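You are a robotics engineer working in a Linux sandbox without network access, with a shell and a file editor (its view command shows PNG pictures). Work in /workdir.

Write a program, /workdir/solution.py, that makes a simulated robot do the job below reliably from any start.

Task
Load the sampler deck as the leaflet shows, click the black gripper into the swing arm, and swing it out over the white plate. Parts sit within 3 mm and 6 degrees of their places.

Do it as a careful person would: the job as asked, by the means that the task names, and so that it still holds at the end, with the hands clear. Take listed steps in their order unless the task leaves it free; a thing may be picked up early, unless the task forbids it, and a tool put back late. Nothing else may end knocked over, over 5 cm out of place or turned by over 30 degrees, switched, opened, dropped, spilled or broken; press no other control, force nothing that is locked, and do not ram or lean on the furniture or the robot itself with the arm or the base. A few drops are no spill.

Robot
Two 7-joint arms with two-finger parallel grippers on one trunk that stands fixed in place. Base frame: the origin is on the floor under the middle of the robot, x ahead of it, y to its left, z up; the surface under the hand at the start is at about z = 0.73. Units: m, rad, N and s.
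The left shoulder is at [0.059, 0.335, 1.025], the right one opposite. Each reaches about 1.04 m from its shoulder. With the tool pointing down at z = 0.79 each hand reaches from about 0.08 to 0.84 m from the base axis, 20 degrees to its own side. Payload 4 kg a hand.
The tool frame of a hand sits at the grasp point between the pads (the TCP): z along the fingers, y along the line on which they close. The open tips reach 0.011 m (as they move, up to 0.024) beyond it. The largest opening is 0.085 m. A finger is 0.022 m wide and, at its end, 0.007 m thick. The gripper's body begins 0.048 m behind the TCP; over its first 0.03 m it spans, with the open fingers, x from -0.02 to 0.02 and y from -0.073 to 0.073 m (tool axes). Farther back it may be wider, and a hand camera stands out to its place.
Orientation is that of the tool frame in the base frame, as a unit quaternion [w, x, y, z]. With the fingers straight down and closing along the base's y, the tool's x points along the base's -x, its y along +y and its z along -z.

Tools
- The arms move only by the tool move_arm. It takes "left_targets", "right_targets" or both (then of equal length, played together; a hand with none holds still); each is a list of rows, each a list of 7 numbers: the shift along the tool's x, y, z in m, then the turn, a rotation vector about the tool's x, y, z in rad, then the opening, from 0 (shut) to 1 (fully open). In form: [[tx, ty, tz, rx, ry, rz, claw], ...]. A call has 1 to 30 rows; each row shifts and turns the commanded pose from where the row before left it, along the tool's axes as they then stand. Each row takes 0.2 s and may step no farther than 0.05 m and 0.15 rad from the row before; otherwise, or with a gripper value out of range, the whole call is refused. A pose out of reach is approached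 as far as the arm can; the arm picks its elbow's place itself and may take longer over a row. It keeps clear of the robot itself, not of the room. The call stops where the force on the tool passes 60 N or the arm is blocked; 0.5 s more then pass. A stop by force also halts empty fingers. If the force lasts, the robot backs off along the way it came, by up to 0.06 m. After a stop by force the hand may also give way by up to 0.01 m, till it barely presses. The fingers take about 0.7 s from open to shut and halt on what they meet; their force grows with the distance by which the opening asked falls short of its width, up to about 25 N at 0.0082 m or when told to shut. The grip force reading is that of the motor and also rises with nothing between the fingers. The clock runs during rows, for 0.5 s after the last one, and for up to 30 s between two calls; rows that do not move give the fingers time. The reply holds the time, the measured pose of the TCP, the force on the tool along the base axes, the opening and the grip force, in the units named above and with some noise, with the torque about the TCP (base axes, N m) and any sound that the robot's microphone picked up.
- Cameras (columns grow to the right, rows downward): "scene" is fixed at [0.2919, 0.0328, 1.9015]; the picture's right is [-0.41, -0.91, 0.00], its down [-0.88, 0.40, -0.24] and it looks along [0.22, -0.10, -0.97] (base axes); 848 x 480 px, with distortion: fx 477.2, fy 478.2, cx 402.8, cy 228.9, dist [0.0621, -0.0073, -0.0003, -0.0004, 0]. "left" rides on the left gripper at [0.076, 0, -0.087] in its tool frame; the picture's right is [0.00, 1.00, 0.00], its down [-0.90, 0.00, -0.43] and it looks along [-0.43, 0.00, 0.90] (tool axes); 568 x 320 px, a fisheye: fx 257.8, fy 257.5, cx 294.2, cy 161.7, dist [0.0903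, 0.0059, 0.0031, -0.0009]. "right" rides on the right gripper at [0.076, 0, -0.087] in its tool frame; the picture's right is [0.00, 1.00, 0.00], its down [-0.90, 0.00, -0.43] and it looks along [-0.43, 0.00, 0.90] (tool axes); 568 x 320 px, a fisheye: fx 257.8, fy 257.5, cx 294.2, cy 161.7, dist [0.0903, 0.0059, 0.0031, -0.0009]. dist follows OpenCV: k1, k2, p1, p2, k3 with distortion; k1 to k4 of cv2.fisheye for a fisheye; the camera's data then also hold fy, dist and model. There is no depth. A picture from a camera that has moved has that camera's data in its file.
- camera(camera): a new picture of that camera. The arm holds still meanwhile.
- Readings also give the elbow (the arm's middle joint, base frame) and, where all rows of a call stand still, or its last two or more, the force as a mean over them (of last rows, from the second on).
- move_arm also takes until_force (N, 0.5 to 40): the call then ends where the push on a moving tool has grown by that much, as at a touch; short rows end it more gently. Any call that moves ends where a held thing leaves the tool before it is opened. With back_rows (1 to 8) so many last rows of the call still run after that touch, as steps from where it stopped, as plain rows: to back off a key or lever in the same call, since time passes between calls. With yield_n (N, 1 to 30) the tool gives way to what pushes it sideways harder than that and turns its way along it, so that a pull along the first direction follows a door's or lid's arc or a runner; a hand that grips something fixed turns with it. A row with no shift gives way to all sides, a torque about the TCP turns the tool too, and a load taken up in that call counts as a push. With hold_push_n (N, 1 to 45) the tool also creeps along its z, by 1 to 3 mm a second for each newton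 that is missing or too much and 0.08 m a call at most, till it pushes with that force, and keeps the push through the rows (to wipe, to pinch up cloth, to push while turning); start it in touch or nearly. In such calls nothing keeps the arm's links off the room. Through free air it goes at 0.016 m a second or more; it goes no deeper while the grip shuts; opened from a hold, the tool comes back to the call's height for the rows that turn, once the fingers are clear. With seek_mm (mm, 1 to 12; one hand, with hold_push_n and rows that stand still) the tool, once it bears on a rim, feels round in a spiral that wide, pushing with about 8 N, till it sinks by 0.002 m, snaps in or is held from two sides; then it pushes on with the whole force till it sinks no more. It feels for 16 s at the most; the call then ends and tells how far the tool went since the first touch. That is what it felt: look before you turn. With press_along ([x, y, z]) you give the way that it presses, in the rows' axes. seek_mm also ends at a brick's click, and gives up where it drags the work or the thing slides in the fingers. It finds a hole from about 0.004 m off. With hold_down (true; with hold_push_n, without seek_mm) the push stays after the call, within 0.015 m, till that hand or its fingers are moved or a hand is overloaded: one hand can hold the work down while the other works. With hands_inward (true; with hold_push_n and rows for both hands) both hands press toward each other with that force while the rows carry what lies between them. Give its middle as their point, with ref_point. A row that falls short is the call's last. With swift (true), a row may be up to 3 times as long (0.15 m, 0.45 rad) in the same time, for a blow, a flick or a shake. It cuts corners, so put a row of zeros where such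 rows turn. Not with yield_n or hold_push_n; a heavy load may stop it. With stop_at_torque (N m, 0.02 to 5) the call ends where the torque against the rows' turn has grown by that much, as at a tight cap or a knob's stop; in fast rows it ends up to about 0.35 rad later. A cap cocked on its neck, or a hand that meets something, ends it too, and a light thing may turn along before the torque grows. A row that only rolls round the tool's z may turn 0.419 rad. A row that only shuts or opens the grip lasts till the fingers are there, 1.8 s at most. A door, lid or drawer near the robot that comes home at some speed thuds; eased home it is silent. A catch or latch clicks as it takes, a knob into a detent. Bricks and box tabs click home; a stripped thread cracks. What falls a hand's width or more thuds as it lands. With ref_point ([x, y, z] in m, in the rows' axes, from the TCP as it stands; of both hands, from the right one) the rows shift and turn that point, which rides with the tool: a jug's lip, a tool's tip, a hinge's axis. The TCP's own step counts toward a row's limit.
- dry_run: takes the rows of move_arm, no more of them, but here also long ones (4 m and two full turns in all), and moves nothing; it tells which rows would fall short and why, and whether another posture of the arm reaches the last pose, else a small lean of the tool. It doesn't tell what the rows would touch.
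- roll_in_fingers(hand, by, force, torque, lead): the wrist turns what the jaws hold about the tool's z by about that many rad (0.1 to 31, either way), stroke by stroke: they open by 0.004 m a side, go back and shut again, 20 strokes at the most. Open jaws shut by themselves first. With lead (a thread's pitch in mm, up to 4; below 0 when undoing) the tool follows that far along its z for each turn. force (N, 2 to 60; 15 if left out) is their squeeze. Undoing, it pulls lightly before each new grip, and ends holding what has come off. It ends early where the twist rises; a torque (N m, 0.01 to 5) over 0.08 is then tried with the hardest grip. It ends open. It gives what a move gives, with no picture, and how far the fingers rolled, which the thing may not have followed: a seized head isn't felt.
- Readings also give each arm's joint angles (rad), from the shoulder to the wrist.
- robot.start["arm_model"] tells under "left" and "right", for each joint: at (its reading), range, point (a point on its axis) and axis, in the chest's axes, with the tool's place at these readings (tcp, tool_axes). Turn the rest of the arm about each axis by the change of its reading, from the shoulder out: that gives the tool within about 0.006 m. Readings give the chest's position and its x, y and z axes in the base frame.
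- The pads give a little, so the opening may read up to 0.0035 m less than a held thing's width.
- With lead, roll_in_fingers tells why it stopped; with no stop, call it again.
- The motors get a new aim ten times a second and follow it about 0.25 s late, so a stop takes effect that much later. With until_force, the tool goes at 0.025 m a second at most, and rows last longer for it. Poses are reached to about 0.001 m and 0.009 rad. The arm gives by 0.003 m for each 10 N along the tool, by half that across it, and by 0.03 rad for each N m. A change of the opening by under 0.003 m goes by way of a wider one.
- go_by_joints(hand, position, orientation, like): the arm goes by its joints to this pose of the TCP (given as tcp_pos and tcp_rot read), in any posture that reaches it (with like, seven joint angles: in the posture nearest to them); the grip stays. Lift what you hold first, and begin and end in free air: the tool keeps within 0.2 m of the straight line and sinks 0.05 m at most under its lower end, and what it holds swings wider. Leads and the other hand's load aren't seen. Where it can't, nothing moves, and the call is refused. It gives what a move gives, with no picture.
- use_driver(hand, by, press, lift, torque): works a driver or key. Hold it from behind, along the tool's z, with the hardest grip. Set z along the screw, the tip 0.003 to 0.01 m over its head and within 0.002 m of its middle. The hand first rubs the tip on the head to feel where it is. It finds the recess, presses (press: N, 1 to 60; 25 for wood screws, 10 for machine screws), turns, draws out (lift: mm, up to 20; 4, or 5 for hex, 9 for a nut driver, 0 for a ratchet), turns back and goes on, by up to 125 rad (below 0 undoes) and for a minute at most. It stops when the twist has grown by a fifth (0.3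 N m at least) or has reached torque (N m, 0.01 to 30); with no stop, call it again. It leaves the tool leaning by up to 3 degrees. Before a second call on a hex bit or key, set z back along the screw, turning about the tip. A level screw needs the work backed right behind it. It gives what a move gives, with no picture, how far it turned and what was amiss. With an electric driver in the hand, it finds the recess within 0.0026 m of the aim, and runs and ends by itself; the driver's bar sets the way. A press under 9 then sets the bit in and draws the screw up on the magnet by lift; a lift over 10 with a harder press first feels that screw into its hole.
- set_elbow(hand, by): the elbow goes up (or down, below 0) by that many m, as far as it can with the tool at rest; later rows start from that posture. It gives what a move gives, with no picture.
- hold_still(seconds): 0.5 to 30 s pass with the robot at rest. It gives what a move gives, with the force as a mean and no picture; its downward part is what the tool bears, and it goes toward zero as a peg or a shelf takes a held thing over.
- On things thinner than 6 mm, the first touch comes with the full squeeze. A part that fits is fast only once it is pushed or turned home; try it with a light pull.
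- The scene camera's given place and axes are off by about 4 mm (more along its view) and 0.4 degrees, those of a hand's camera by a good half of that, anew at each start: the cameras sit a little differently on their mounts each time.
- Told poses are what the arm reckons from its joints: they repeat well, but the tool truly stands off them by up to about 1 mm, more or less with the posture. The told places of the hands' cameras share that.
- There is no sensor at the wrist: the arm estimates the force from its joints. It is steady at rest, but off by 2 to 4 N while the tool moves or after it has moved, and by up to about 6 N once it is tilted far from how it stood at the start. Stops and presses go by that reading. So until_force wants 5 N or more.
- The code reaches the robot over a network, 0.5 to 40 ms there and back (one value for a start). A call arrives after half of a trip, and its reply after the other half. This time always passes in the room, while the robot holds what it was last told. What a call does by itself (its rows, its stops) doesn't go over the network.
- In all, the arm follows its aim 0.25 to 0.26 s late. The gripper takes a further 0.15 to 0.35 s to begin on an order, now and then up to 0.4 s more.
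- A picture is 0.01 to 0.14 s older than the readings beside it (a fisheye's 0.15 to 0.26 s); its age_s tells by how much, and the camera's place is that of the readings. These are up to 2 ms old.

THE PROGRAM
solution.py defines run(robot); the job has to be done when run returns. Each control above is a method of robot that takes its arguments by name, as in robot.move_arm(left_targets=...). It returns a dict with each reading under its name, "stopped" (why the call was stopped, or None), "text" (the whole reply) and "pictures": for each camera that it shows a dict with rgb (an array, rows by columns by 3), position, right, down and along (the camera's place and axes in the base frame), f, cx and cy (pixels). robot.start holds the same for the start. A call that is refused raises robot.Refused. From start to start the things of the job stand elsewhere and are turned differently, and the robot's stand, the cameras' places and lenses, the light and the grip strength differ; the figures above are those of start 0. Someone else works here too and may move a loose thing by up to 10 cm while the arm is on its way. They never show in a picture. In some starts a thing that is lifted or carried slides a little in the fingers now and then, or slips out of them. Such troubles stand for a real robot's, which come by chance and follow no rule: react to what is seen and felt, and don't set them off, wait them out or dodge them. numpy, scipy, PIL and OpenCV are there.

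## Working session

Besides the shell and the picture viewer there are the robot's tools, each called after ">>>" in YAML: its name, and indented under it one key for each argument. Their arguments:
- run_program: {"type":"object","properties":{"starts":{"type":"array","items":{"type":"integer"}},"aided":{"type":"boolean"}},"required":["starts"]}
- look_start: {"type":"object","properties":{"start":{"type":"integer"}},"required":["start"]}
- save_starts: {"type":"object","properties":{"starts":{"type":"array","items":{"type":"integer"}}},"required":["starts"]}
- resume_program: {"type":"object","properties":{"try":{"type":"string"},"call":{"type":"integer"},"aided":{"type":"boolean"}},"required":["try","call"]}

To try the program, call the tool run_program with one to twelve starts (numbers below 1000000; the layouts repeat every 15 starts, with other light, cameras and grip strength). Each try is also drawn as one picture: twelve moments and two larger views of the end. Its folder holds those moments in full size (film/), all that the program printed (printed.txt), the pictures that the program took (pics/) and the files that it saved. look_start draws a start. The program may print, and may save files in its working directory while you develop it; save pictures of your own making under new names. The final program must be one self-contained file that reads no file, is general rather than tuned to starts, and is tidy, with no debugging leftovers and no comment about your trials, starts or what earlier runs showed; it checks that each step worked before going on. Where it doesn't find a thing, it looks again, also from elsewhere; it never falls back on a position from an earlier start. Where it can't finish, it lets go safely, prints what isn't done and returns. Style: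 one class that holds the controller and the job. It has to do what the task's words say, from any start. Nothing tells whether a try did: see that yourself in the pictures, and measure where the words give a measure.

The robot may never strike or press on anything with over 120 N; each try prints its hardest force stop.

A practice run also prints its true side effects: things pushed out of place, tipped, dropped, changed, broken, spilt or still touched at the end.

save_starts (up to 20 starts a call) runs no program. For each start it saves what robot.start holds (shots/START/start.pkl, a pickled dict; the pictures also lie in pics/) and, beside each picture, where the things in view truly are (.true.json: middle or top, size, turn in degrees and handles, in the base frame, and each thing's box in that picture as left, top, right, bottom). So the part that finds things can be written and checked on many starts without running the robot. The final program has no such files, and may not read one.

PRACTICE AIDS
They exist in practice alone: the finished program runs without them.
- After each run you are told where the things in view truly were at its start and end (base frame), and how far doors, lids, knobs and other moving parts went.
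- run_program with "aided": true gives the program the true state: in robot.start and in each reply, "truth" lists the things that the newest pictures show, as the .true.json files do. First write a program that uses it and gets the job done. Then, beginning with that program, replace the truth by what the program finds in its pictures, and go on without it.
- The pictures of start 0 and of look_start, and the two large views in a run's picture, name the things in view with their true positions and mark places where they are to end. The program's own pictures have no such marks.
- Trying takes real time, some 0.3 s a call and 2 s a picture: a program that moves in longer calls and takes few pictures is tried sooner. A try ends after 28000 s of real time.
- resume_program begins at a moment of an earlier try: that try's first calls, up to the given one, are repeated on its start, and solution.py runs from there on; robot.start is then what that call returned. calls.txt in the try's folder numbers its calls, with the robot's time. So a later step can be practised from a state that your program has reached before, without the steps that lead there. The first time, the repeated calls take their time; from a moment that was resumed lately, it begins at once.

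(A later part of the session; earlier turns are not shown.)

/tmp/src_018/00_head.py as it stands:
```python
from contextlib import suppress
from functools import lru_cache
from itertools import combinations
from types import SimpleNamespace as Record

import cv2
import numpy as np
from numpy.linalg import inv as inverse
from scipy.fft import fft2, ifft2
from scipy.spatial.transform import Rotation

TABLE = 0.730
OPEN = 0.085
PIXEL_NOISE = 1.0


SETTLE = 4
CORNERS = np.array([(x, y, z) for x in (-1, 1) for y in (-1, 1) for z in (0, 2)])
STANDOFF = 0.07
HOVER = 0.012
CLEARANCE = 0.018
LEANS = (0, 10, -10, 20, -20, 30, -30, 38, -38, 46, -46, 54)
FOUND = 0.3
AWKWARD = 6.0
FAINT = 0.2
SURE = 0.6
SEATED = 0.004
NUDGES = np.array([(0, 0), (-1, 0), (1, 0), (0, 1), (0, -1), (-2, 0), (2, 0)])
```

```bash
cd /workdir; python dev/dg.py 029 | cut -c1-190 | grep -v "swing left"
```

```text
## 029_start11
   [162 320s] ===== red tube left w 0.018 turn 0 final lean 20 cost 1.7 [34.0, 34.0]
      [172 341s] held  v55 [0.1, -0.1, 0.2] [0.0, -0.0, 0.0] agr 0.61 m 0.60 n41 TRUE-est [-1, 0, 3] tilt 0
      [175 348s] seat [0.2, -0.4, 2.7, 4.3, 2.3, 5.2] F[-1.1, 3.7, 8.0] op0.0175 g34.9
## 029_start49
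   [55 112s] ===== tube block left w 0.034 turn 0 final lean -0 cost 1.0 [50.0, 50.0]
      [64 131s]     STOP stopped in row 7 (left hand): the held thing left the tool; the commanded pose is now the measured one
      [64 133s] note tube block SETBACK the way was barred
      [72 148s] astray tube block m 0.65 [430.4, 62.1, 730.0] up 1.00 TRUE-est [1, 0, 0] tilt 0
   [117 228s] ===== tip rack left w 0.05 turn 0 final lean -0 cost 1.7 [66.0, 59.0]
      [126 245s] held  v44 [-0.0, -0.3, 9.0] [0.0, -0.0, 0.1] agr 0.63 m 0.63 n381 TRUE-est [0, -1, 0] tilt 0
   [206 396s] ===== plate cover right w 0.032 turn 90 final lean -0 cost 3.9 [48.0, 48.0]
      [213 409s] note plate cover SETBACK it slipped out of the fingers
      [221 422s] astray plate cover m 0.36 [671.1, -256.4, 730.0] up 1.00 TRUE-est [1, -1, 0] tilt 0
## 029_start61
   [87 171s] ===== orange trough left w 0.028 turn 0 final lean -0 cost 2.1 [44.0, 37.0]
      [92 180s] note orange trough SETBACK the fingers met something
      [100 193s] astray orange trough m 0.75 [364.6, 91.8, 730.0] up 1.00 TRUE-est [0, 0, -1] tilt 0
## 029_start62
   [25 31s] ===== waste cup right w 0.044 turn 0 final lean 30 cost 1.3 [60.0, 60.0]
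      [35 77s] held  v19 [0.1, -0.2, 0.1] [-0.0, -0.0, -0.0] agr 0.23 m 0.23 n31 TRUE-est [-3, 0, 7] tilt 2
      [38 82s] seat [0.6, 0.5, 7.9, -5.4, -1.1, 0.4] F[1.1, -4.3, 0.5] op0.0425 g22.1
      [40 84s] held  v20 [-3.5, -0.2, 6.8] [-0.0, -0.0, -0.0] agr 0.50 m 0.50 n33 TRUE-est [0, 1, 0] tilt 2
   [73 149s] ===== blue trough left w 0.028 turn 0 final lean -10 cost 3.6 [44.0, 44.0]
      [78 159s] note blue trough SETBACK the grip has the wrong width
      [86 174s] astray blue trough m 0.59 [556.7, 178.9, 730.0] up 1.00 TRUE-est [-1, 0, -1] tilt 0
   [86 174s] ===== blue trough left w 0.028 turn 0 final lean -0 cost 1.9 [44.0, 37.0]
      [96 191s] held  v36 [-0.1, 0.0, 4.8] [-0.0, 0.0, 0.1] agr 0.82 m 0.79 n107 TRUE-est [-1, -1, 0] tilt 1
   [116 223s] ===== tip rack left w 0.05 turn 0 final lean -0 cost 1.6 [66.0, 59.0]
      [125 243s] held  v44 [0.3, 0.4, 5.5] [0.0, 0.1, 0.0] agr 0.61 m 0.61 n372 TRUE-est [0, -1, -1] tilt 0
   [187 363s] ===== assay plate right w 0.054 turn 0 final lean 10 cost 2.6 [70.0, 70.0]
      [197 384s] held  v64 [-1.1, 0.4, 7.4] [-0.0, -0.0, -0.1] agr 0.63 m 0.63 n345 TRUE-est [1, -1, 0] tilt 0
   [203 395s] ===== plate cover right w 0.032 turn 90 final lean -0 cost 3.8 [48.0, 48.0]
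      [205 400s] take  v66 [-1.5, 1.9, 0.0] [0.0, 0.0, 0.2] agr 0.34 m 0.28 n118 TRUE-est [1, -2, 0] tilt 0
      [205 400s] note plate cover SETBACK things are not where they were
      [213 415s] astray plate cover m 0.41 [717.8, -366.5, 730.0] up 1.00 TRUE-est [-1, 0, 0] tilt 0
   [213 415s] ===== plate cover right w 0.032 turn 90 final lean -0 cost 3.8 [48.0, 48.0]
      [215 418s] take  v70 [-1.7, 2.3, 0.0] [0.0, 0.0, 0.3] agr 0.35 m 0.30 n116 TRUE-est [1, -2, 0] tilt 0
      [215 418s] note plate cover SETBACK things are not where they were
      [223 434s] astray plate cover m 0.42 [717.8, -366.6, 730.0] up 1.00 TRUE-est [-1, 1, 0] tilt 0
   [223 434s] ===== plate cover right w 0.032 turn 90 final lean -0 cost 3.8 [48.0, 48.0]
      [225 437s] take  v74 [-0.4, -0.2, 0.0] [0.0, 0.0, -0.1] agr 0.34 m 0.29 n118 TRUE-est [0, 1, 0] tilt 0
      [225 437s] note plate cover SETBACK things are not where they were
      [233 452s] astray plate cover m 0.40 [717.8, -366.5, 730.0] up 1.00 TRUE-est [-1, 0, 0] tilt 0
   [233 452s] ===== plate cover right w 0.032 turn 90 final lean -0 cost 3.8 [48.0, 48.0]
      [235 456s] take  v78 [-0.3, -0.1, 0.0] [0.0, 0.0, -0.2] agr 0.33 m 0.28 n117 TRUE-est [-1, 1, 0] tilt 0
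      [235 456s] note plate cover SETBACK things are not where they were
      [243 471s] astray plate cover m 0.41 [717.9, -366.7, 730.0] up 1.00 TRUE-est [-1, 1, 0] tilt 0
   [243 471s] ===== plate cover right w 0.032 turn 90 final lean -0 cost 3.8 [48.0, 48.0]
      [245 474s] take  v82 [-1.9, 2.5, 0.0] [0.0, 0.0, 0.4] agr 0.33 m 0.28 n116 TRUE-est [1, -2, 0] tilt 0
      [245 474s] note plate cover SETBACK things are not where they were
      [253 490s] astray plate cover m 0.39 [717.6, -366.6, 730.0] up 1.00 TRUE-est [-1, 1, 0] tilt 0
   [253 490s] ===== plate cover right w 0.032 turn 90 final lean -0 cost 3.8 [48.0, 48.0]
      [255 493s] take  v86 [-0.2, 0.2, 0.0] [0.0, 0.0, -0.2] agr 0.34 m 0.28 n117 TRUE-est [0, 0, 0] tilt 0
      [255 493s] note plate cover SETBACK things are not where they were
      [263 509s] astray plate cover m 0.42 [717.9, -366.6, 730.0] up 1.00 TRUE-est [-1, 1, 0] tilt 0
   [263 509s] ===== plate cover right w 0.032 turn 90 final lean -0 cost 3.8 [48.0, 48.0]
      [265 512s] take  v90 [-0.6, 0.2, 0.0] [0.0, 0.0, -0.5] agr 0.36 m 0.30 n117 TRUE-est [0, 0, 0] tilt 0
## 029_start63
   [25 31s] ===== waste cup right w 0.044 turn 0 final lean 20 cost 1.1 [60.0, 60.0]
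      [35 72s] held  v19 [-0.1, -0.3, -0.1] [0.0, -0.0, 0.0] agr 0.26 m 0.26 n63 TRUE-est [-3, -1, 2] tilt 4
      [37 76s] seat [0.7, 0.7, 3.6, 1.2, 1.7, 4.3] F[1.5, -0.4, 5.9] op0.0424 g26.9
      [39 77s] held  v20 [0.0, -0.3, 0.0] [0.1, 0.0, 0.0] agr 0.42 m 0.41 n62 TRUE-est [-4, 0, 1] tilt 4
      [42 81s] held  v21 [-0.2, -0.3, -0.1] [0.0, -0.0, 0.0] agr 0.36 m 0.36 n62 TRUE-est [-3, 0, 1] tilt 4
      [44 84s] seat [0.8, 1.0, 3.5, 2.9, 0.3, -0.4] F[-3.0, -1.0, 4.8] op0.0424 g26.4
      [46 85s] held  v22 [-0.2, -0.2, -0.1] [0.0, -0.0, -0.0] agr 0.42 m 0.42 n61 TRUE-est [-3, 0, 1] tilt 4
      [49 89s] held  v23 [-9.2, 0.1, 25.0] [-0.0, -0.0, -0.0] agr 0.46 m 0.45 n75 TRUE-est [6, 1, -23] tilt 4
      [51 91s] held  v24 [0.0, -0.1, 0.1] [-0.0, 0.0, -0.0] agr 0.27 m 0.27 n75 TRUE-est [6, 1, -24] tilt 4
      [53 95s] seat [-0.0, -0.1, -10.7, 4.0, -2.4, 4.5] F[0.2, 0.6, -0.8] op0.0424 g26.7
   [158 288s] ===== yellow tube left w 0.018 turn 0 RELAY lean 46 cost 5.8 [34.0, 34.0]
      COSTLY
      [158 288s] ===== yellow tube left w 0.018 turn 0 RELAY lean 46 cost 5.8 [34.0, 34.0]
   [186 352s] ===== red tube left w 0.018 turn 0 final lean -0 cost 1.3 [34.0, 34.0]
      [195 373s] held  v63 [-0.1, 0.2, 4.6] [-0.0, -0.0, -0.0] agr 0.69 m 0.68 n47 TRUE-est [-1, 0, 0] tilt 0
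   [237 448s] ===== black gripper right w 0.034 turn 0 final lean -0 cost 0.9 [50.0, 50.0]
      [245 462s]     STOP stopped in row 30 (right hand): the held thing left the tool; the commanded pose is now the measured one
      [245 471s] note black gripper SETBACK the way was barred
      [253 488s] astray black gripper m 0.25 [608.1, -78.9, 742.0] up 1.00 TRUE-est [140, -629, -32] tilt 90
      [272 511s] astray black gripper m 0.24 [539.3, -73.6, 742.0] up 1.00 TRUE-est [192, -619, -32] tilt 90
      [292 558s] astray black gripper m 0.25 [557.8, 116.2, 730.0] up 1.00 TRUE-est [189, -794, -20] tilt 90
## 029_start64
   [25 30s] ===== waste cup right w 0.044 turn 0 final lean 20 cost 1.1 [60.0, 60.0]
      [35 71s] held  v19 [0.0, 0.3, -0.0] [-0.0, 0.0, -0.0] agr 0.78 m 0.78 n63 TRUE-est [-3, 0, -1] tilt 1
   [54 106s] ===== tube block left w 0.034 turn 0 final lean -0 cost 1.0 [50.0, 50.0]
      [64 130s] held  v27 [0.1, -0.0, 2.7] [-0.0, -0.0, 0.0] agr 0.54 m 0.54 n138 TRUE-est [3, -1, -1] tilt 0
      [67 135s] seat [-0.4, -0.3, 3.8, 0.4, -1.3, -1.8] F[1.5, -0.1, 1.7] op0.034 g42.3
      [69 137s] held  v28 [0.1, 0.1, 0.0] [0.0, 0.0, 0.0] agr 0.57 m 0.57 n138 TRUE-est [3, -1, 0] tilt 0
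      [75 145s] seat [0.1, -0.7, 4.9, -5.1, 1.2, -4.3] F[0.6, 0.5, 0.7] op0.034 g42.7
      [83 154s] seat [0.6, -0.0, 4.4, 3.8, 0.5, 0.8] F[1.1, -0.1, -0.3] op0.034 g42.4
      [85 156s] held  v32 [0.2, -0.1, 4.2] [-0.0, -0.0, 0.0] agr 0.71 m 0.71 n140 TRUE-est [2, -1, 1] tilt 0
   [117 211s] ===== tip rack left w 0.05 turn 0 final lean -0 cost 1.6 [66.0, 59.0]
      [125 223s]     STOP stopped in row 11 (left hand): the held thing left the tool; the commanded pose is now the measured one
      [125 223s]     HEARD thud
      [125 226s] note tip rack SETBACK the way was barred
      [133 239s] astray tip rack m 0.77 [602.0, 344.5, 730.0] up 1.00 TRUE-est [1, 0, 0] tilt 0
   [147 266s] ===== purple tube left w 0.018 turn 0 final lean 38 cost 2.3 [34.0, 34.0]
      [149 270s] take  v51 [-1.4, -1.6, 0.0] [0.0, 0.0, 0.0] agr 0.73 m 0.73 n70 TRUE-est [3, 0, -1] tilt 0
      [156 283s] held  v53 [-10.5, -0.1, 13.4] [0.0, -0.0, 0.0] agr 0.89 m 0.46 n13 TRUE-est [11, -2, -12] tilt 1
      [158 285s] held  v54 [0.1, -0.0, 0.1] [-0.0, -0.0, -0.0] agr 0.83 m 0.49 n15 TRUE-est [11, -3, -12] tilt 1
      [160 291s] seat [-0.3, -0.5, -10.4, -1.2, -0.3, -0.9] F[-0.8, 1.4, 3.6] op0.0178 g42.6
   [206 377s] ===== assay plate right w 0.054 turn 0 final lean 10 cost 2.4 [70.0, 70.0]
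      [216 397s] held  v70 [-0.1, -0.1, 0.1] [0.0, 0.0, -0.0] agr 0.67 m 0.67 n342 TRUE-est [-3, 0, -1] tilt 0
   [242 438s] ===== black gripper right w 0.034 turn 0 final lean -10 cost 1.0 [50.0, 50.0]
      [244 443s] take  v79 [0.1, 0.8, 0.0] [0.0, 0.0, 1.3] agr 0.60 m 0.60 n180 TRUE-est [-3, 0, 0] tilt 0
      [254 461s] seat [0.2, -1.0, 19.0, 1.9, -0.5, 5.2] F[-2.1, -2.1, 1.8] op0.034 g42.2
      [256 463s] held  v82 [0.5, 0.1, 2.8] [0.1, 0.1, -0.0] agr 0.60 m 0.60 n151 TRUE-est [0, 1, -1] tilt 2
## 029_start65
   [55 120s] ===== tube block left w 0.034 turn 0 final lean -0 cost 1.0 [50.0, 50.0]
      [58 129s] take  v25 [-0.0, -0.3, 0.0] [0.0, 0.0, -0.1] agr 0.83 m 0.83 n165 TRUE-est [1, 3, 0] tilt 0
      [64 136s]     STOP stopped in row 4 (left hand): the held thing left the tool; the commanded pose is now the measured one
      [64 138s] note tube block SETBACK the way was barred
      [72 152s] astray tube block m 0.70 [555.7, 382.4, 730.0] up 1.00 TRUE-est [0, 3, 0] tilt 0
   [72 152s] ===== tube block left w 0.034 turn 0 final lean -0 cost 2.0 [50.0, 50.0]
      [74 156s] take  v30 [-0.4, -0.3, 0.0] [0.0, 0.0, 0.0] agr 0.82 m 0.82 n165 TRUE-est [1, 3, 0] tilt 0
      [78 163s] held  v31 [-1.3, 1.7, -0.0] [0.0, -0.0, -0.0] agr 0.76 m 0.76 n139 TRUE-est [1, -3, 0] tilt 0
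   [86 174s] ===== blue trough left w 0.028 turn 0 final lean -0 cost 1.9 [44.0, 37.0]
      [88 178s] take  v34 [0.0, -0.5, 0.0] [0.0, 0.0, 0.1] agr 0.71 m 0.69 n150 TRUE-est [0, 3, -1] tilt 0
      [92 184s] held  v35 [0.3, 1.1, 0.7] [0.0, 0.2, 0.1] agr 0.51 m 0.50 n107 TRUE-est [1, -3, 1] tilt 0
   [100 197s] ===== orange trough left w 0.028 turn 0 final lean -0 cost 2.1 [44.0, 37.0]
      [109 216s] held  v40 [-0.5, 0.5, -0.4] [0.0, 0.0, -0.0] agr 0.80 m 0.78 n107 TRUE-est [0, -3, 1] tilt 0
   [114 224s] ===== tip rack left w 0.05 turn 0 final lean 10 cost 1.8 [66.0, 66.0]
      [123 243s] held  v44 [-0.4, 0.5, 0.2] [-0.1, 0.1, -0.1] agr 0.54 m 0.54 n375 TRUE-est [1, -3, 0] tilt 0
   [128 250s] ===== purple tube left w 0.018 turn 0 final lean 20 cost 1.6 [34.0, 34.0]
      [130 255s] take  v46 [-0.7, -0.9, 0.0] [0.0, 0.0, 0.0] agr 0.73 m 0.72 n41 TRUE-est [1, 4, -1] tilt 0
      [134 262s] held  v47 [1.6, 0.5, 0.2] [-0.1, -0.1, -0.0] agr 0.53 m 0.53 n47 TRUE-est [1, -3, 1] tilt 1
      [137 268s] held  v48 [-1.3, -0.1, 3.8] [0.1, -0.0, 0.0] agr 0.59 m 0.58 n49 TRUE-est [0, 0, -2] tilt 0
   [142 279s] ===== green tube left w 0.018 turn 0 final lean 10 cost 1.4 [34.0, 34.0]
      [144 286s] take  v50 [0.3, -1.1, 0.0] [0.0, 0.0, 0.0] agr 0.79 m 0.78 n70 TRUE-est [1, 3, -1] tilt 0
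   [157 309s] ===== yellow tube left w 0.018 turn 0 final lean -0 cost 1.4 [34.0, 34.0]
      [159 315s] take  v54 [0.2, -0.3, 0.0] [0.0, 0.0, 0.0] agr 0.73 m 0.72 n75 TRUE-est [0, 3, -1] tilt 0
      [166 326s] held  v56 [-0.0, 0.3, -0.1] [-0.1, -0.0, -0.0] agr 0.66 m 0.65 n44 TRUE-est [1, -3, 1] tilt 1
      [171 336s] inspect yellow tu v57 [0.7, 0.1, 1.5] [-0.1, 0.4, -0.0] agr 0.76 m 0.75 n50 TRUE-est [0, 1, -3] tilt 0
   [171 336s] ===== red tube left w 0.018 turn 0 final lean 10 cost 1.8 [34.0, 34.0]
      [173 341s] take  v58 [0.3, -0.2, 0.0] [0.0, 0.0, 0.0] agr 0.73 m 0.72 n70 TRUE-est [0, 3, -1] tilt 0
## 029_start66
## 029_start67
   [25 31s] ===== waste cup right w 0.044 turn 0 final lean 20 cost 1.0 [60.0, 60.0]
      [35 77s] held  v19 [-2.8, -0.1, 6.9] [0.0, 0.0, 0.0] agr 0.80 m 0.79 n67 TRUE-est [1, 0, 2] tilt 1
   [112 220s] ===== purple tube left w 0.018 turn 0 final lean -0 cost 1.2 [34.0, 34.0]
      [121 237s] held  v43 [0.1, 0.2, 4.1] [-0.0, 0.0, 0.0] agr 0.43 m 0.42 n46 TRUE-est [1, 0, -2] tilt 0
   [183 358s] ===== plate cover right w 0.032 turn 90 final lean -20 cost 4.2 [48.0, 48.0]
      [186 369s] take  v61 [0.7, 0.6, 0.0] [0.0, 0.0, 0.3] agr 0.29 m 0.28 n128 TRUE-est [1, 0, 0] tilt 0
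      [186 369s] note plate cover SETBACK things are not where they were
      [194 385s] astray plate cover m 0.41 [628.9, -243.5, 730.0] up 1.00 TRUE-est [2, 1, 0] tilt 0
   [194 385s] ===== plate cover right w 0.032 turn 90 final lean -20 cost 4.2 [48.0, 48.0]
      [196 389s] take  v65 [0.3, 0.2, 0.0] [0.0, 0.0, 0.3] agr 0.30 m 0.29 n128 TRUE-est [2, 0, 0] tilt 0
      [196 389s] note plate cover SETBACK things are not where they were
      [204 405s] astray plate cover m 0.42 [628.9, -243.6, 730.0] up 1.00 TRUE-est [2, 1, 0] tilt 0
   [204 405s] ===== plate cover right w 0.032 turn 90 final lean -20 cost 4.2 [48.0, 48.0]
      [206 409s] take  v69 [0.9, 0.3, 0.0] [0.0, 0.0, 0.5] agr 0.29 m 0.28 n128 TRUE-est [1, 0, 0] tilt 0
      [206 409s] note plate cover SETBACK things are not where they were
      [214 426s] astray plate cover m 0.41 [629.1, -243.7, 730.0] up 1.00 TRUE-est [2, 1, 0] tilt 0
   [214 426s] ===== plate cover right w 0.032 turn 90 final lean -20 cost 4.2 [48.0, 48.0]
      [216 430s] take  v73 [0.3, 0.7, 0.0] [0.0, 0.0, 0.0] agr 0.33 m 0.32 n128 TRUE-est [2, 0, 0] tilt 0
      [220 436s] held  v74 [-0.1, 0.6, -1.9] [-0.0, -0.1, -0.2] agr 0.23 m 0.22 n100 TRUE-est [0, -1, 1] tilt 0
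      [229 452s] inspect plate cov v76 [-0.3, -0.2, 2.1] [2.6, 0.2, 0.3] agr 0.67 m 0.61 n128 TRUE-est [1, 2, -2] tilt 0
   [235 464s] ===== black gripper right w 0.034 turn 0 final lean 20 cost 1.0 [50.0, 50.0]
      [241 475s] held  v81 [-0.6, -0.2, 0.1] [0.1, -0.1, 0.2] agr 0.69 m 0.69 n121 TRUE-est [3, 0, 1] tilt 0
## 029_start68
   [26 38s] ===== waste cup right w 0.044 turn 0 final lean 30 cost 1.4 [60.0, 60.0]
      [29 66s] take  v17 [-0.7, -0.4, 0.0] [0.0, 0.0, 0.0] agr 0.02 m 0.00 n48 TRUE-est [-49, -3, 1] tilt 0
      [29 66s] note waste cup SETBACK things are not where they were
      [38 81s] astray waste cup m 0.77 [820.0, -344.8, 730.0] up 1.00 TRUE-est [1, 0, 1] tilt 0
## 029_start69
   [184 356s] ===== plate cover right w 0.032 turn 90 final lean -20 cost 4.1 [48.0, 48.0]
      [198 385s] seat [0.7, 0.4, 9.6, -3.8, -2.5, -5.8] F[0.0, 0.0, 1.7] op0.032 g25.5
   [215 410s] ===== black gripper right w 0.034 turn 0 final lean -0 cost 0.7 [50.0, 50.0]
      [224 426s]     HEARD thud
      [225 435s]     STOP stopped in row 3 (right hand): the held thing left the tool; the commanded pose is now the measured one
      [225 436s] note black gripper SETBACK the way was barred
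      [233 452s] astray black gripper m 0.21 [573.4, -37.2, 742.0] up 1.00 TRUE-est [163, -313, -34] tilt 106
      [252 476s] astray black gripper m 0.56 [717.0, -415.4, 774.4] up -0.28 TRUE-est [0, 1, 0] tilt 106
   [252 476s] ===== black gripper right w 0.034 turn 90 RELAY lean 68 cost 6.3 [50.0, 50.0]
      COSTLY
      [252 476s] ===== black gripper right w 0.034 turn 90 RELAY lean 68 cost 6.3 [50.0, 50.0]
      [255 513s] take  v87 [0.9, -2.0, 0.0] [0.0, 0.0, 0.0] agr 0.58 m 0.58 n175 TRUE-est [-1, 3, 0] tilt 106
      [259 520s] held  v88 [0.1, 0.5, -1.1] [-0.2, 0.7, -0.2] agr 0.50 m 0.50 n146 TRUE-est [2, -1, 0] tilt 106
      [262 528s] held  v89 [-3.8, 0.3, 1.5] [0.1, -0.0, 0.1] agr 0.56 m 0.56 n142 TRUE-est [1, -1, 1] tilt 2
      [267 535s] held  v90 [-1.7, 0.1, 0.8] [0.1, -0.1, 0.1] agr 0.52 m 0.52 n140 TRUE-est [3, -2, 0] tilt 0
## 029_start70
   [141 267s] ===== yellow tube left w 0.018 turn 0 final lean 46 cost 3.8 [34.0, 34.0]
      [150 283s] held  v51 [-0.1, 0.2, -0.1] [-0.0, -0.0, -0.0] agr 0.51 m 0.51 n39 TRUE-est [1, -3, 2] tilt 1
   [205 386s] ===== black gripper right w 0.034 turn 90 final lean 10 cost 3.3 [50.0, 50.0]
      [216 409s] seat [0.6, -1.0, 2.8, 2.6, 6.8, 4.6] F[0.0, -1.7, 5.0] op0.034 g44.7
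```

```bash
cd /workdir && wc -l src/*.py && cat src/00_head.py && cat src/50_robot.py
```

```text
   31 src/00_head.py
  156 src/10_geom.py
   90 src/15_arm.py
   97 src/20_models.py
  104 src/25_parts.py
  136 src/30_vision.py
  200 src/35_search.py
  226 src/40_plan.py
  305 src/50_robot.py
  335 src/55_job.py
 1680 total
from contextlib import suppress
from functools import lru_cache
from itertools import combinations, permutations
from types import SimpleNamespace as Record

import cv2
import numpy as np
from numpy.linalg import inv as inverse
from scipy.fft import fft2, ifft2
from scipy.spatial import ConvexHull
from scipy.spatial.transform import Rotation

TABLE = 0.730
OPEN = 0.085
PIXEL_NOISE = 1.0


SETTLE = 4
CORNERS = np.array([(x, y, z) for x in (-1, 1) for y in (-1, 1) for z in (0, 2)])
STANDOFF = 0.07
HOVER = 0.012
CLEARANCE = 0.018
LEANS = (0, 10, -10, 20, -20, 30, -30, 38, -38, 46, -46, 54)
CRUISE = 0.89
FOUND = 0.3
AWKWARD = 6.0
FAINT = 0.2
SURE = 0.6
SEATED = 0.004
AT_STOP = 0.03
NUDGES = np.array([(0, 0), (-1, 0), (1, 0), (0, 1), (0, -1), (-2, 0), (2, 0)])


# ---------------------------------------------------------------- the job

class Unfinished(Exception):
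    """A step of the job can't be done."""


class Setback(Exception):
    """An attempt went wrong and has to be made anew."""


class DeckLoader:
    """Finds the parts, loads the sampler deck, mounts the gripper and swings it over the plate."""

    def __init__(self, robot):
        self.robot = robot
        self.station = {hand: np.array([0, 0, 0, side * (np.pi - robot.start[hand + "_joint angles"][6]), 0, 0])
                        for hand, side in SIDE.items()}
        self.opening = {hand: OPEN for hand in SIDE}
        self.mount = {hand: np.eye(4) for hand in SIDE}
        self.white = {hand: np.ones(3) for hand in SIDE}
        self.handicap = {hand: 0.0 for hand in SIDE}
        self.jams = 0
        self.poses = {}
        self.seated = []
        self.doubts = {name: 0 for name in PARTS}
        self.strays = []
        self.heard = ""
        self.load = None
        self.note(robot.start)

    # ------------------------------------------------------------ moving

    def note(self, reply):
        self.reply = reply
        self.heard += str(reply.get("heard", ""))
        for hand in SIDE:
            self.station[hand] = pose_station(told_tool(reply, hand), self.station[hand][3])

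    def tool(self, hand):
        return station_pose(self.station[hand])

    def station_for(self, hand, pose):
        return pose_station(pose, self.station[hand][3])

    def move(self, paths, still=0, step=0.047, **options):
        """Leads hands through lists of stations, then rests for some rows. Tells whether nothing stopped them."""
        tracks = {hand: interpolate([self.station[hand], *path], step) for hand, path in paths.items()}
        count = max(map(len, tracks.values())) + still
        tracks = {hand: [self.station[hand], *track, *[track[-1]] * (count - len(track))] for hand, track in tracks.items()}
        for first in range(0, count, 30):
            pieces = {hand: track[first:first + 31] for hand, track in tracks.items()}
            rows = {hand + "_targets": tool_rows(piece, self.opening[hand]) for hand, piece in pieces.items()}
            reply = self.robot.move_arm(**rows, **options)
            arrived = not reply["stopped"]
            for hand, piece in pieces.items():
                misses = [pose_distance(station_pose(station), told_tool(reply, hand)) for station in piece]
                self.station[hand] = piece[np.argmin(misses)]
                arrived = arrived and misses[-1] < 0.02
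            self.note(reply)
            if not arrived:
                return False
        return True

    def press(self, hand, station, step):
        """Moves gently to a station; one stop may be noise in the force, a second one is a touch."""
        return any(self.move({hand: [station]}, step=step, until_force=force) for force in (8, 10))

    def set_fingers(self, hand, opening):
        self.opening[hand] = opening
        self.move({hand: []}, still=6)

    def travel(self, hand, goal, still=SETTLE):
        """Leads a hand, with what it holds, round all known things to a station."""
        sag = posture(hand, self.station[hand]).elbow - self.reply[hand + "_elbow"][2]
        if sag > 0.025 and not self.load:
            self.note(self.robot.set_elbow(hand=hand, by=float(sag)))
        points = hand_points(round(max(self.opening[hand], self.reply[hand + "_opening"]), 3))[::2]
        if self.load:
            outline = self.load.part.points
            points = np.r_[points, apply(inverse(self.load.hold), np.r_[outline, outline - (0, 0, 0.008)])]
        path = route(hand, self.station[hand], goal, points, self.solids() + [TABLE_TOP], 0 if self.load else CRUISE)
        if path is None or not self.move({hand: path}, still):
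            self.handicap[hand] += 1
            raise Setback("the way was barred")

    def park(self, hand):
        station = np.array([0.41, 0.56 * SIDE[hand], 1.0, np.pi * SIDE[hand], 0, 0])
        if np.linalg.norm(self.station[hand] - station) > 0.05:
            self.travel(hand, station, still=0)
        self.turn_shoulder_forward(hand)

    def park_both(self):
        for hand in SIDE:
            with suppress(Setback):
                self.park(hand)

    def turn_shoulder_forward(self, hand):
        """Brings an arm whose shoulder is turned backward into the posture in which it reaches across the table."""
        joints, position, orientation = (self.reply[hand + key] for key in ("_joint angles", "_tcp_pos", "_tcp_rot"))
        if abs(joints[0]) > np.pi / 2 and joints[1] < 0:
            with suppress(self.robot.Refused):
                self.note(self.robot.go_by_joints(hand=hand, position=position, orientation=orientation,
                                                  like=[0, 0.5, 0, joints[3], 0, *joints[5:]]))

    def draw_back(self, hand):
        self.move({hand: [within_reach(hand, self.station_for(hand, backed(self.tool(hand))))]}, SETTLE, 0.02)

    def let_go(self, hand, opening):
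        self.load = None
        self.set_fingers(hand, opening)
        self.draw_back(hand)

    # ------------------------------------------------------------ looking

    def view_of(self, hand, picture):
        view = make_view(picture, hand, self.tool(hand), self.reply[hand + "_opening"])
        view.pose, view.white = view.told @ self.mount[hand], self.white[hand]
        return view

    def look(self, hand):
        return self.view_of(hand, self.robot.camera(camera=hand)["pictures"][hand])

    def look_with_both(self, left, right):
        self.move({"left": [left], "right": [right]}, still=SETTLE)
        return [self.look(hand) for hand in SIDE]

    def look_around(self, point, distance=0.3):
        """Pictures of a place from three sides, taken by the hand that is nearer."""
        hand = "left" if point[1] > 0 else "right"
        with suppress(Setback):
            self.park(OTHER[hand])
        self.opening[hand] = OPEN
        views = []
        for yaw, lean_x, lean_y in ((115, 10, 0), (180, 0, 0), (245, 10, 0)):
            with suppress(Setback):
                self.travel(hand, viewpoint(hand, point, distance, SIDE[hand] * yaw, lean_x, lean_y))
            views.append(self.look(hand))
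        return views

    def survey(self, turn=0):
        """Pictures of the whole table, with both hands turned by some degrees from their usual way."""
        views = []
        for x, y, lean in ((-0.19, 0.13, 0), (0, 0.13, 20), (0.17, 0.13, 35), (0.17, -0.09, 35), (0, -0.09, 20),
                           (-0.19, -0.09, 0)):
            views += self.look_with_both(*(viewpoint(hand, self.on_deck((x, y + 0.24 * side, 0)), 0.38, (180 + turn) * side, lean)
                                           for hand, side in SIDE.items()))
        return views

    def on_deck(self, points):
        return apply(self.poses["deck"], points)

    def solids(self, *without):
        """The solids of everything known, except the named things."""
        things = [(model, self.poses["deck"] @ pose) for model, pose in FIXTURES]
        things += [(MODELS[name], pose) for name, pose in self.poses.items() if name not in without]
        return [solid for thing in things for solid in placed_solids(*thing)]

    def goal(self, name):
        return self.poses[PARTS[name].base] @ PARTS[name].place

    def register(self, view, others=()):
        """Corrects a view by the deck and what is seated on it; returns the correction."""
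        fixed = scene([(MODELS[name], self.poses[name]) for name in ("deck", "swing arm", *self.seated)])
        fit = fit_pose([view], fixed, np.eye(4), (0.001,) * 3 + (0.004,) * 3, (4, 2.5, 1.5), others, axes=view.tool)
        correction = inverse(fit.pose)
        view.pose, view.tool = correction @ view.pose, correction @ view.tool
        return correction

    # ------------------------------------------------------------ finding things

    def find_deck(self):
        views = [self.view_of(hand, self.robot.start["pictures"][hand]) for hand in SIDE]
        for x, y in ((0.6, 0.0), (0.6, 0.15), (0.6, -0.15), (0.45, 0.0), (None, None)):
            guesses = search(views, DECK, np.eye(4), (0.6, 0), (0.35, 0.55), np.radians(np.arange(-21, 22, 1.5)), 3, 0.003)
            fits = [fit_pose(views, DECK, guess.pose, (0.01, 0.01, 0, 0, 0, 0.03)) for guess in guesses]
            best = max(fits, key=lambda fit: fit.agreement, default=None)
            if best and best.agreement > 0.38:
                self.poses["deck"] = best.pose
                return
            if x is not None:
                views = self.look_with_both(*(viewpoint(hand, (x, y + 0.15 * side, TABLE), 0.42, 180 * side, 15)
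                                              for hand, side in SIDE.items()))
        raise Unfinished("the deck was not found")

    def calibrate(self, views):
        """Fits the deck's place and the way both cameras sit on their mounts to all the pictures at once."""
        start = self.poses["deck"]

        def unpack(x):
            return start @ flat(x[0], x[1], 0, x[2]), {"left": frame(x[3:6], x[6:9]), "right": frame(x[9:12], x[12:])}

        def errors(x):
            deck, mount = unpack(x)
            return np.concatenate([edge_errors(match, deck, match.view.told @ mount[match.view.hand]) for match in matches])

        x = np.zeros(15)
        sigma = np.array([0.01, 0.01, 0.03] + 2 * ([0.002] * 3 + [0.004] * 3))
        for reach in (7, 5, 3, 2, 1.5):
            matches = [m for m in (match_edges(view, DECK, self.poses["deck"], reach) for view in views) if m]
            x = robust_solve(errors, np.concatenate([match.weight for match in matches]), x, sigma, 0.6 * reach)
            self.poses["deck"], self.mount = unpack(x)
            for view in views:
                view.pose = view.told @ self.mount[view.hand]
        table = self.on_deck([(x, y, 0) for x in np.arange(-0.3, 0.13, 0.02) for y in np.arange(-0.42, 0.45, 0.02)
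                              if abs(x) > 0.12 or abs(y) > 0.19])
        for hand in SIDE:
            self.white[hand] = white_balance([view for view in views if view.hand == hand], table)
        for view in views:
            view.white = self.white[view.hand]

    def find_leaflet(self, views):
        feet = search(views, LEAFLET, np.eye(4), self.on_deck((0.18, -0.05, 0))[:2], (0.07, 0.12),
                      np.radians(np.arange(-12, 13, 1.5)), 1, 0.003)
        for foot in feet:
            near = nearest_views(views, foot.pose, 8)
            fits = [fit_pose(near, LEAFLET, foot.pose @ flat(0, y), (0.005, 0.02, 0, 0, 0, 0.02), (9, 5, 2.5, 1.5))
                    for y in np.arange(-0.135, 0.14, 0.015)]
            self.poses["leaflet"] = max(fits, key=lambda fit: fit.agreement).pose

    def find_swing_arm(self, views):
        """Finds the angle of the swing arm, by the gripper too once that is in it."""
        pivot = self.poses["deck"] @ flat(*PIVOT, 0, -np.pi / 2)
        mounted = "black gripper" in self.seated
        model = scene([(SWING_ARM, np.eye(4))] + [(MODELS["black gripper"], PARTS["black gripper"].place)] * mounted)
        near, others = nearest_views(views, pivot, 6), self.solids("swing arm", *["black gripper"] * mounted)
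        fits = [fit_pose(near, model, pivot @ flat(0, 0, 0, -angle), (0, 0, 0, 0, 0, 0.1), others=others)
                for angle in np.radians(np.arange(0, 91, 5))]
        arm = max(fits, key=lambda fit: fit.agreement).pose
        self.poses["swing arm"] = pivot if abs(wrap(heading(arm) - heading(pivot))) < AT_STOP else arm
        if mounted:
            self.poses["black gripper"] = self.goal("black gripper")

    def find_parts(self, views):
        """Looks for the parts that are not yet known, standing anywhere on the table."""
        for name in SEARCH_ORDER:
            if name not in self.poses:
                fit = locate(views, PARTS[name], self.on_deck((0.02, 0.02, 0))[:2], (0.38, 0.52), self.solids())
                self.log("note", name, "found %.2f" % fit.merit)
                if fit.merit > FOUND:
                    self.poses[name] = fit.pose

    def find_all(self):
        self.find_deck()
        for hand in SIDE:
            self.turn_shoulder_forward(hand)
        views = []
        for yaw, lean in ((90, -15), (270, 15)):
            views += self.look_with_both(viewpoint("left", self.on_deck((-0.04, 0.15, 0)), 0.3, yaw, 10, lean),
                                         viewpoint("right", self.on_deck((-0.04, -0.15, 0)), 0.3, yaw - 360, 10, lean))
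        views += self.survey()
        self.calibrate(views)
        self.find_leaflet(views)
        self.find_swing_arm(views)
        self.find_parts(views)
        for turn in (50, -50):
            if not set(PARTS) <= set(self.poses):
                self.find_parts(self.survey(turn))
        missing = [name for name in PARTS if name not in self.poses]
        if missing:
            raise Unfinished("not found: " + ", ".join(missing))

    def notice_strays(self, view):
        """Notes the loose parts that have left their places in a picture; tells whether there are any."""
        for name in PARTS:
            if name in self.poses and name not in self.seated + self.strays and self.doubts[name] < 3:
                if is_gone(view, PARTS[name], self.poses[name], self.solids(name, "deck")):
                    self.log("note", name, "STRAY")
                    self.doubts[name] += 1
                    self.strays.append(name)
        return bool(self.strays)

    def find_astray(self, name, views, centre, span):
        """Looks for a part on its place, then standing or lying on the table or the deck."""
        for view in views[:3]:
            self.notice_strays(view)
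        part, others = PARTS[name], self.solids(*self.strays)
        best = fit_resting(nearest_views(views, self.goal(name)), part, self.goal(name), self.solids("deck"))
        for rest in resting_ways(part):
            for level, area in ((0, (centre, span)), (DECK_TOP, (self.poses["deck"][:2, 3], DECK_SIZE / 2))):
                if best.merit < SURE and (stands(rest) or way_up(part, rest)):
                    fit = locate(views, part, *area, others, moved(rest, (0, 0, level)))
                    if fit.merit > 0:
                        loose = fit_resting(nearest_views(views, fit.pose), part, fit.pose, self.solids("deck"), 0.06)
                        fit = loose if loose.merit > fit.merit + 0.1 else fit
                        fit.merit *= 1 if stands(rest) else 0.8
                        best = best_of([best, fit])
        self.log("astray", name, best)
        if best.merit > FOUND:
            self.poses[name] = best.pose
        return name in self.poses

    def find_again(self, name, last):
        """Looks for a part round the place where it was last, then all over the table."""
        self.strays = [other for other in self.strays if other != name]
        self.poses.pop(name, None)
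        if self.find_astray(name, self.look_around((*last[:2], TABLE)), last[:2], (0.17, 0.17)):
            return
        for turn in (0, 50):
            self.park_both()
            if self.find_astray(name, self.survey(turn), self.on_deck((0.02, 0.02, 0))[:2], (0.38, 0.52)):
                return
        raise Unfinished(f"the {name} was lost")
```

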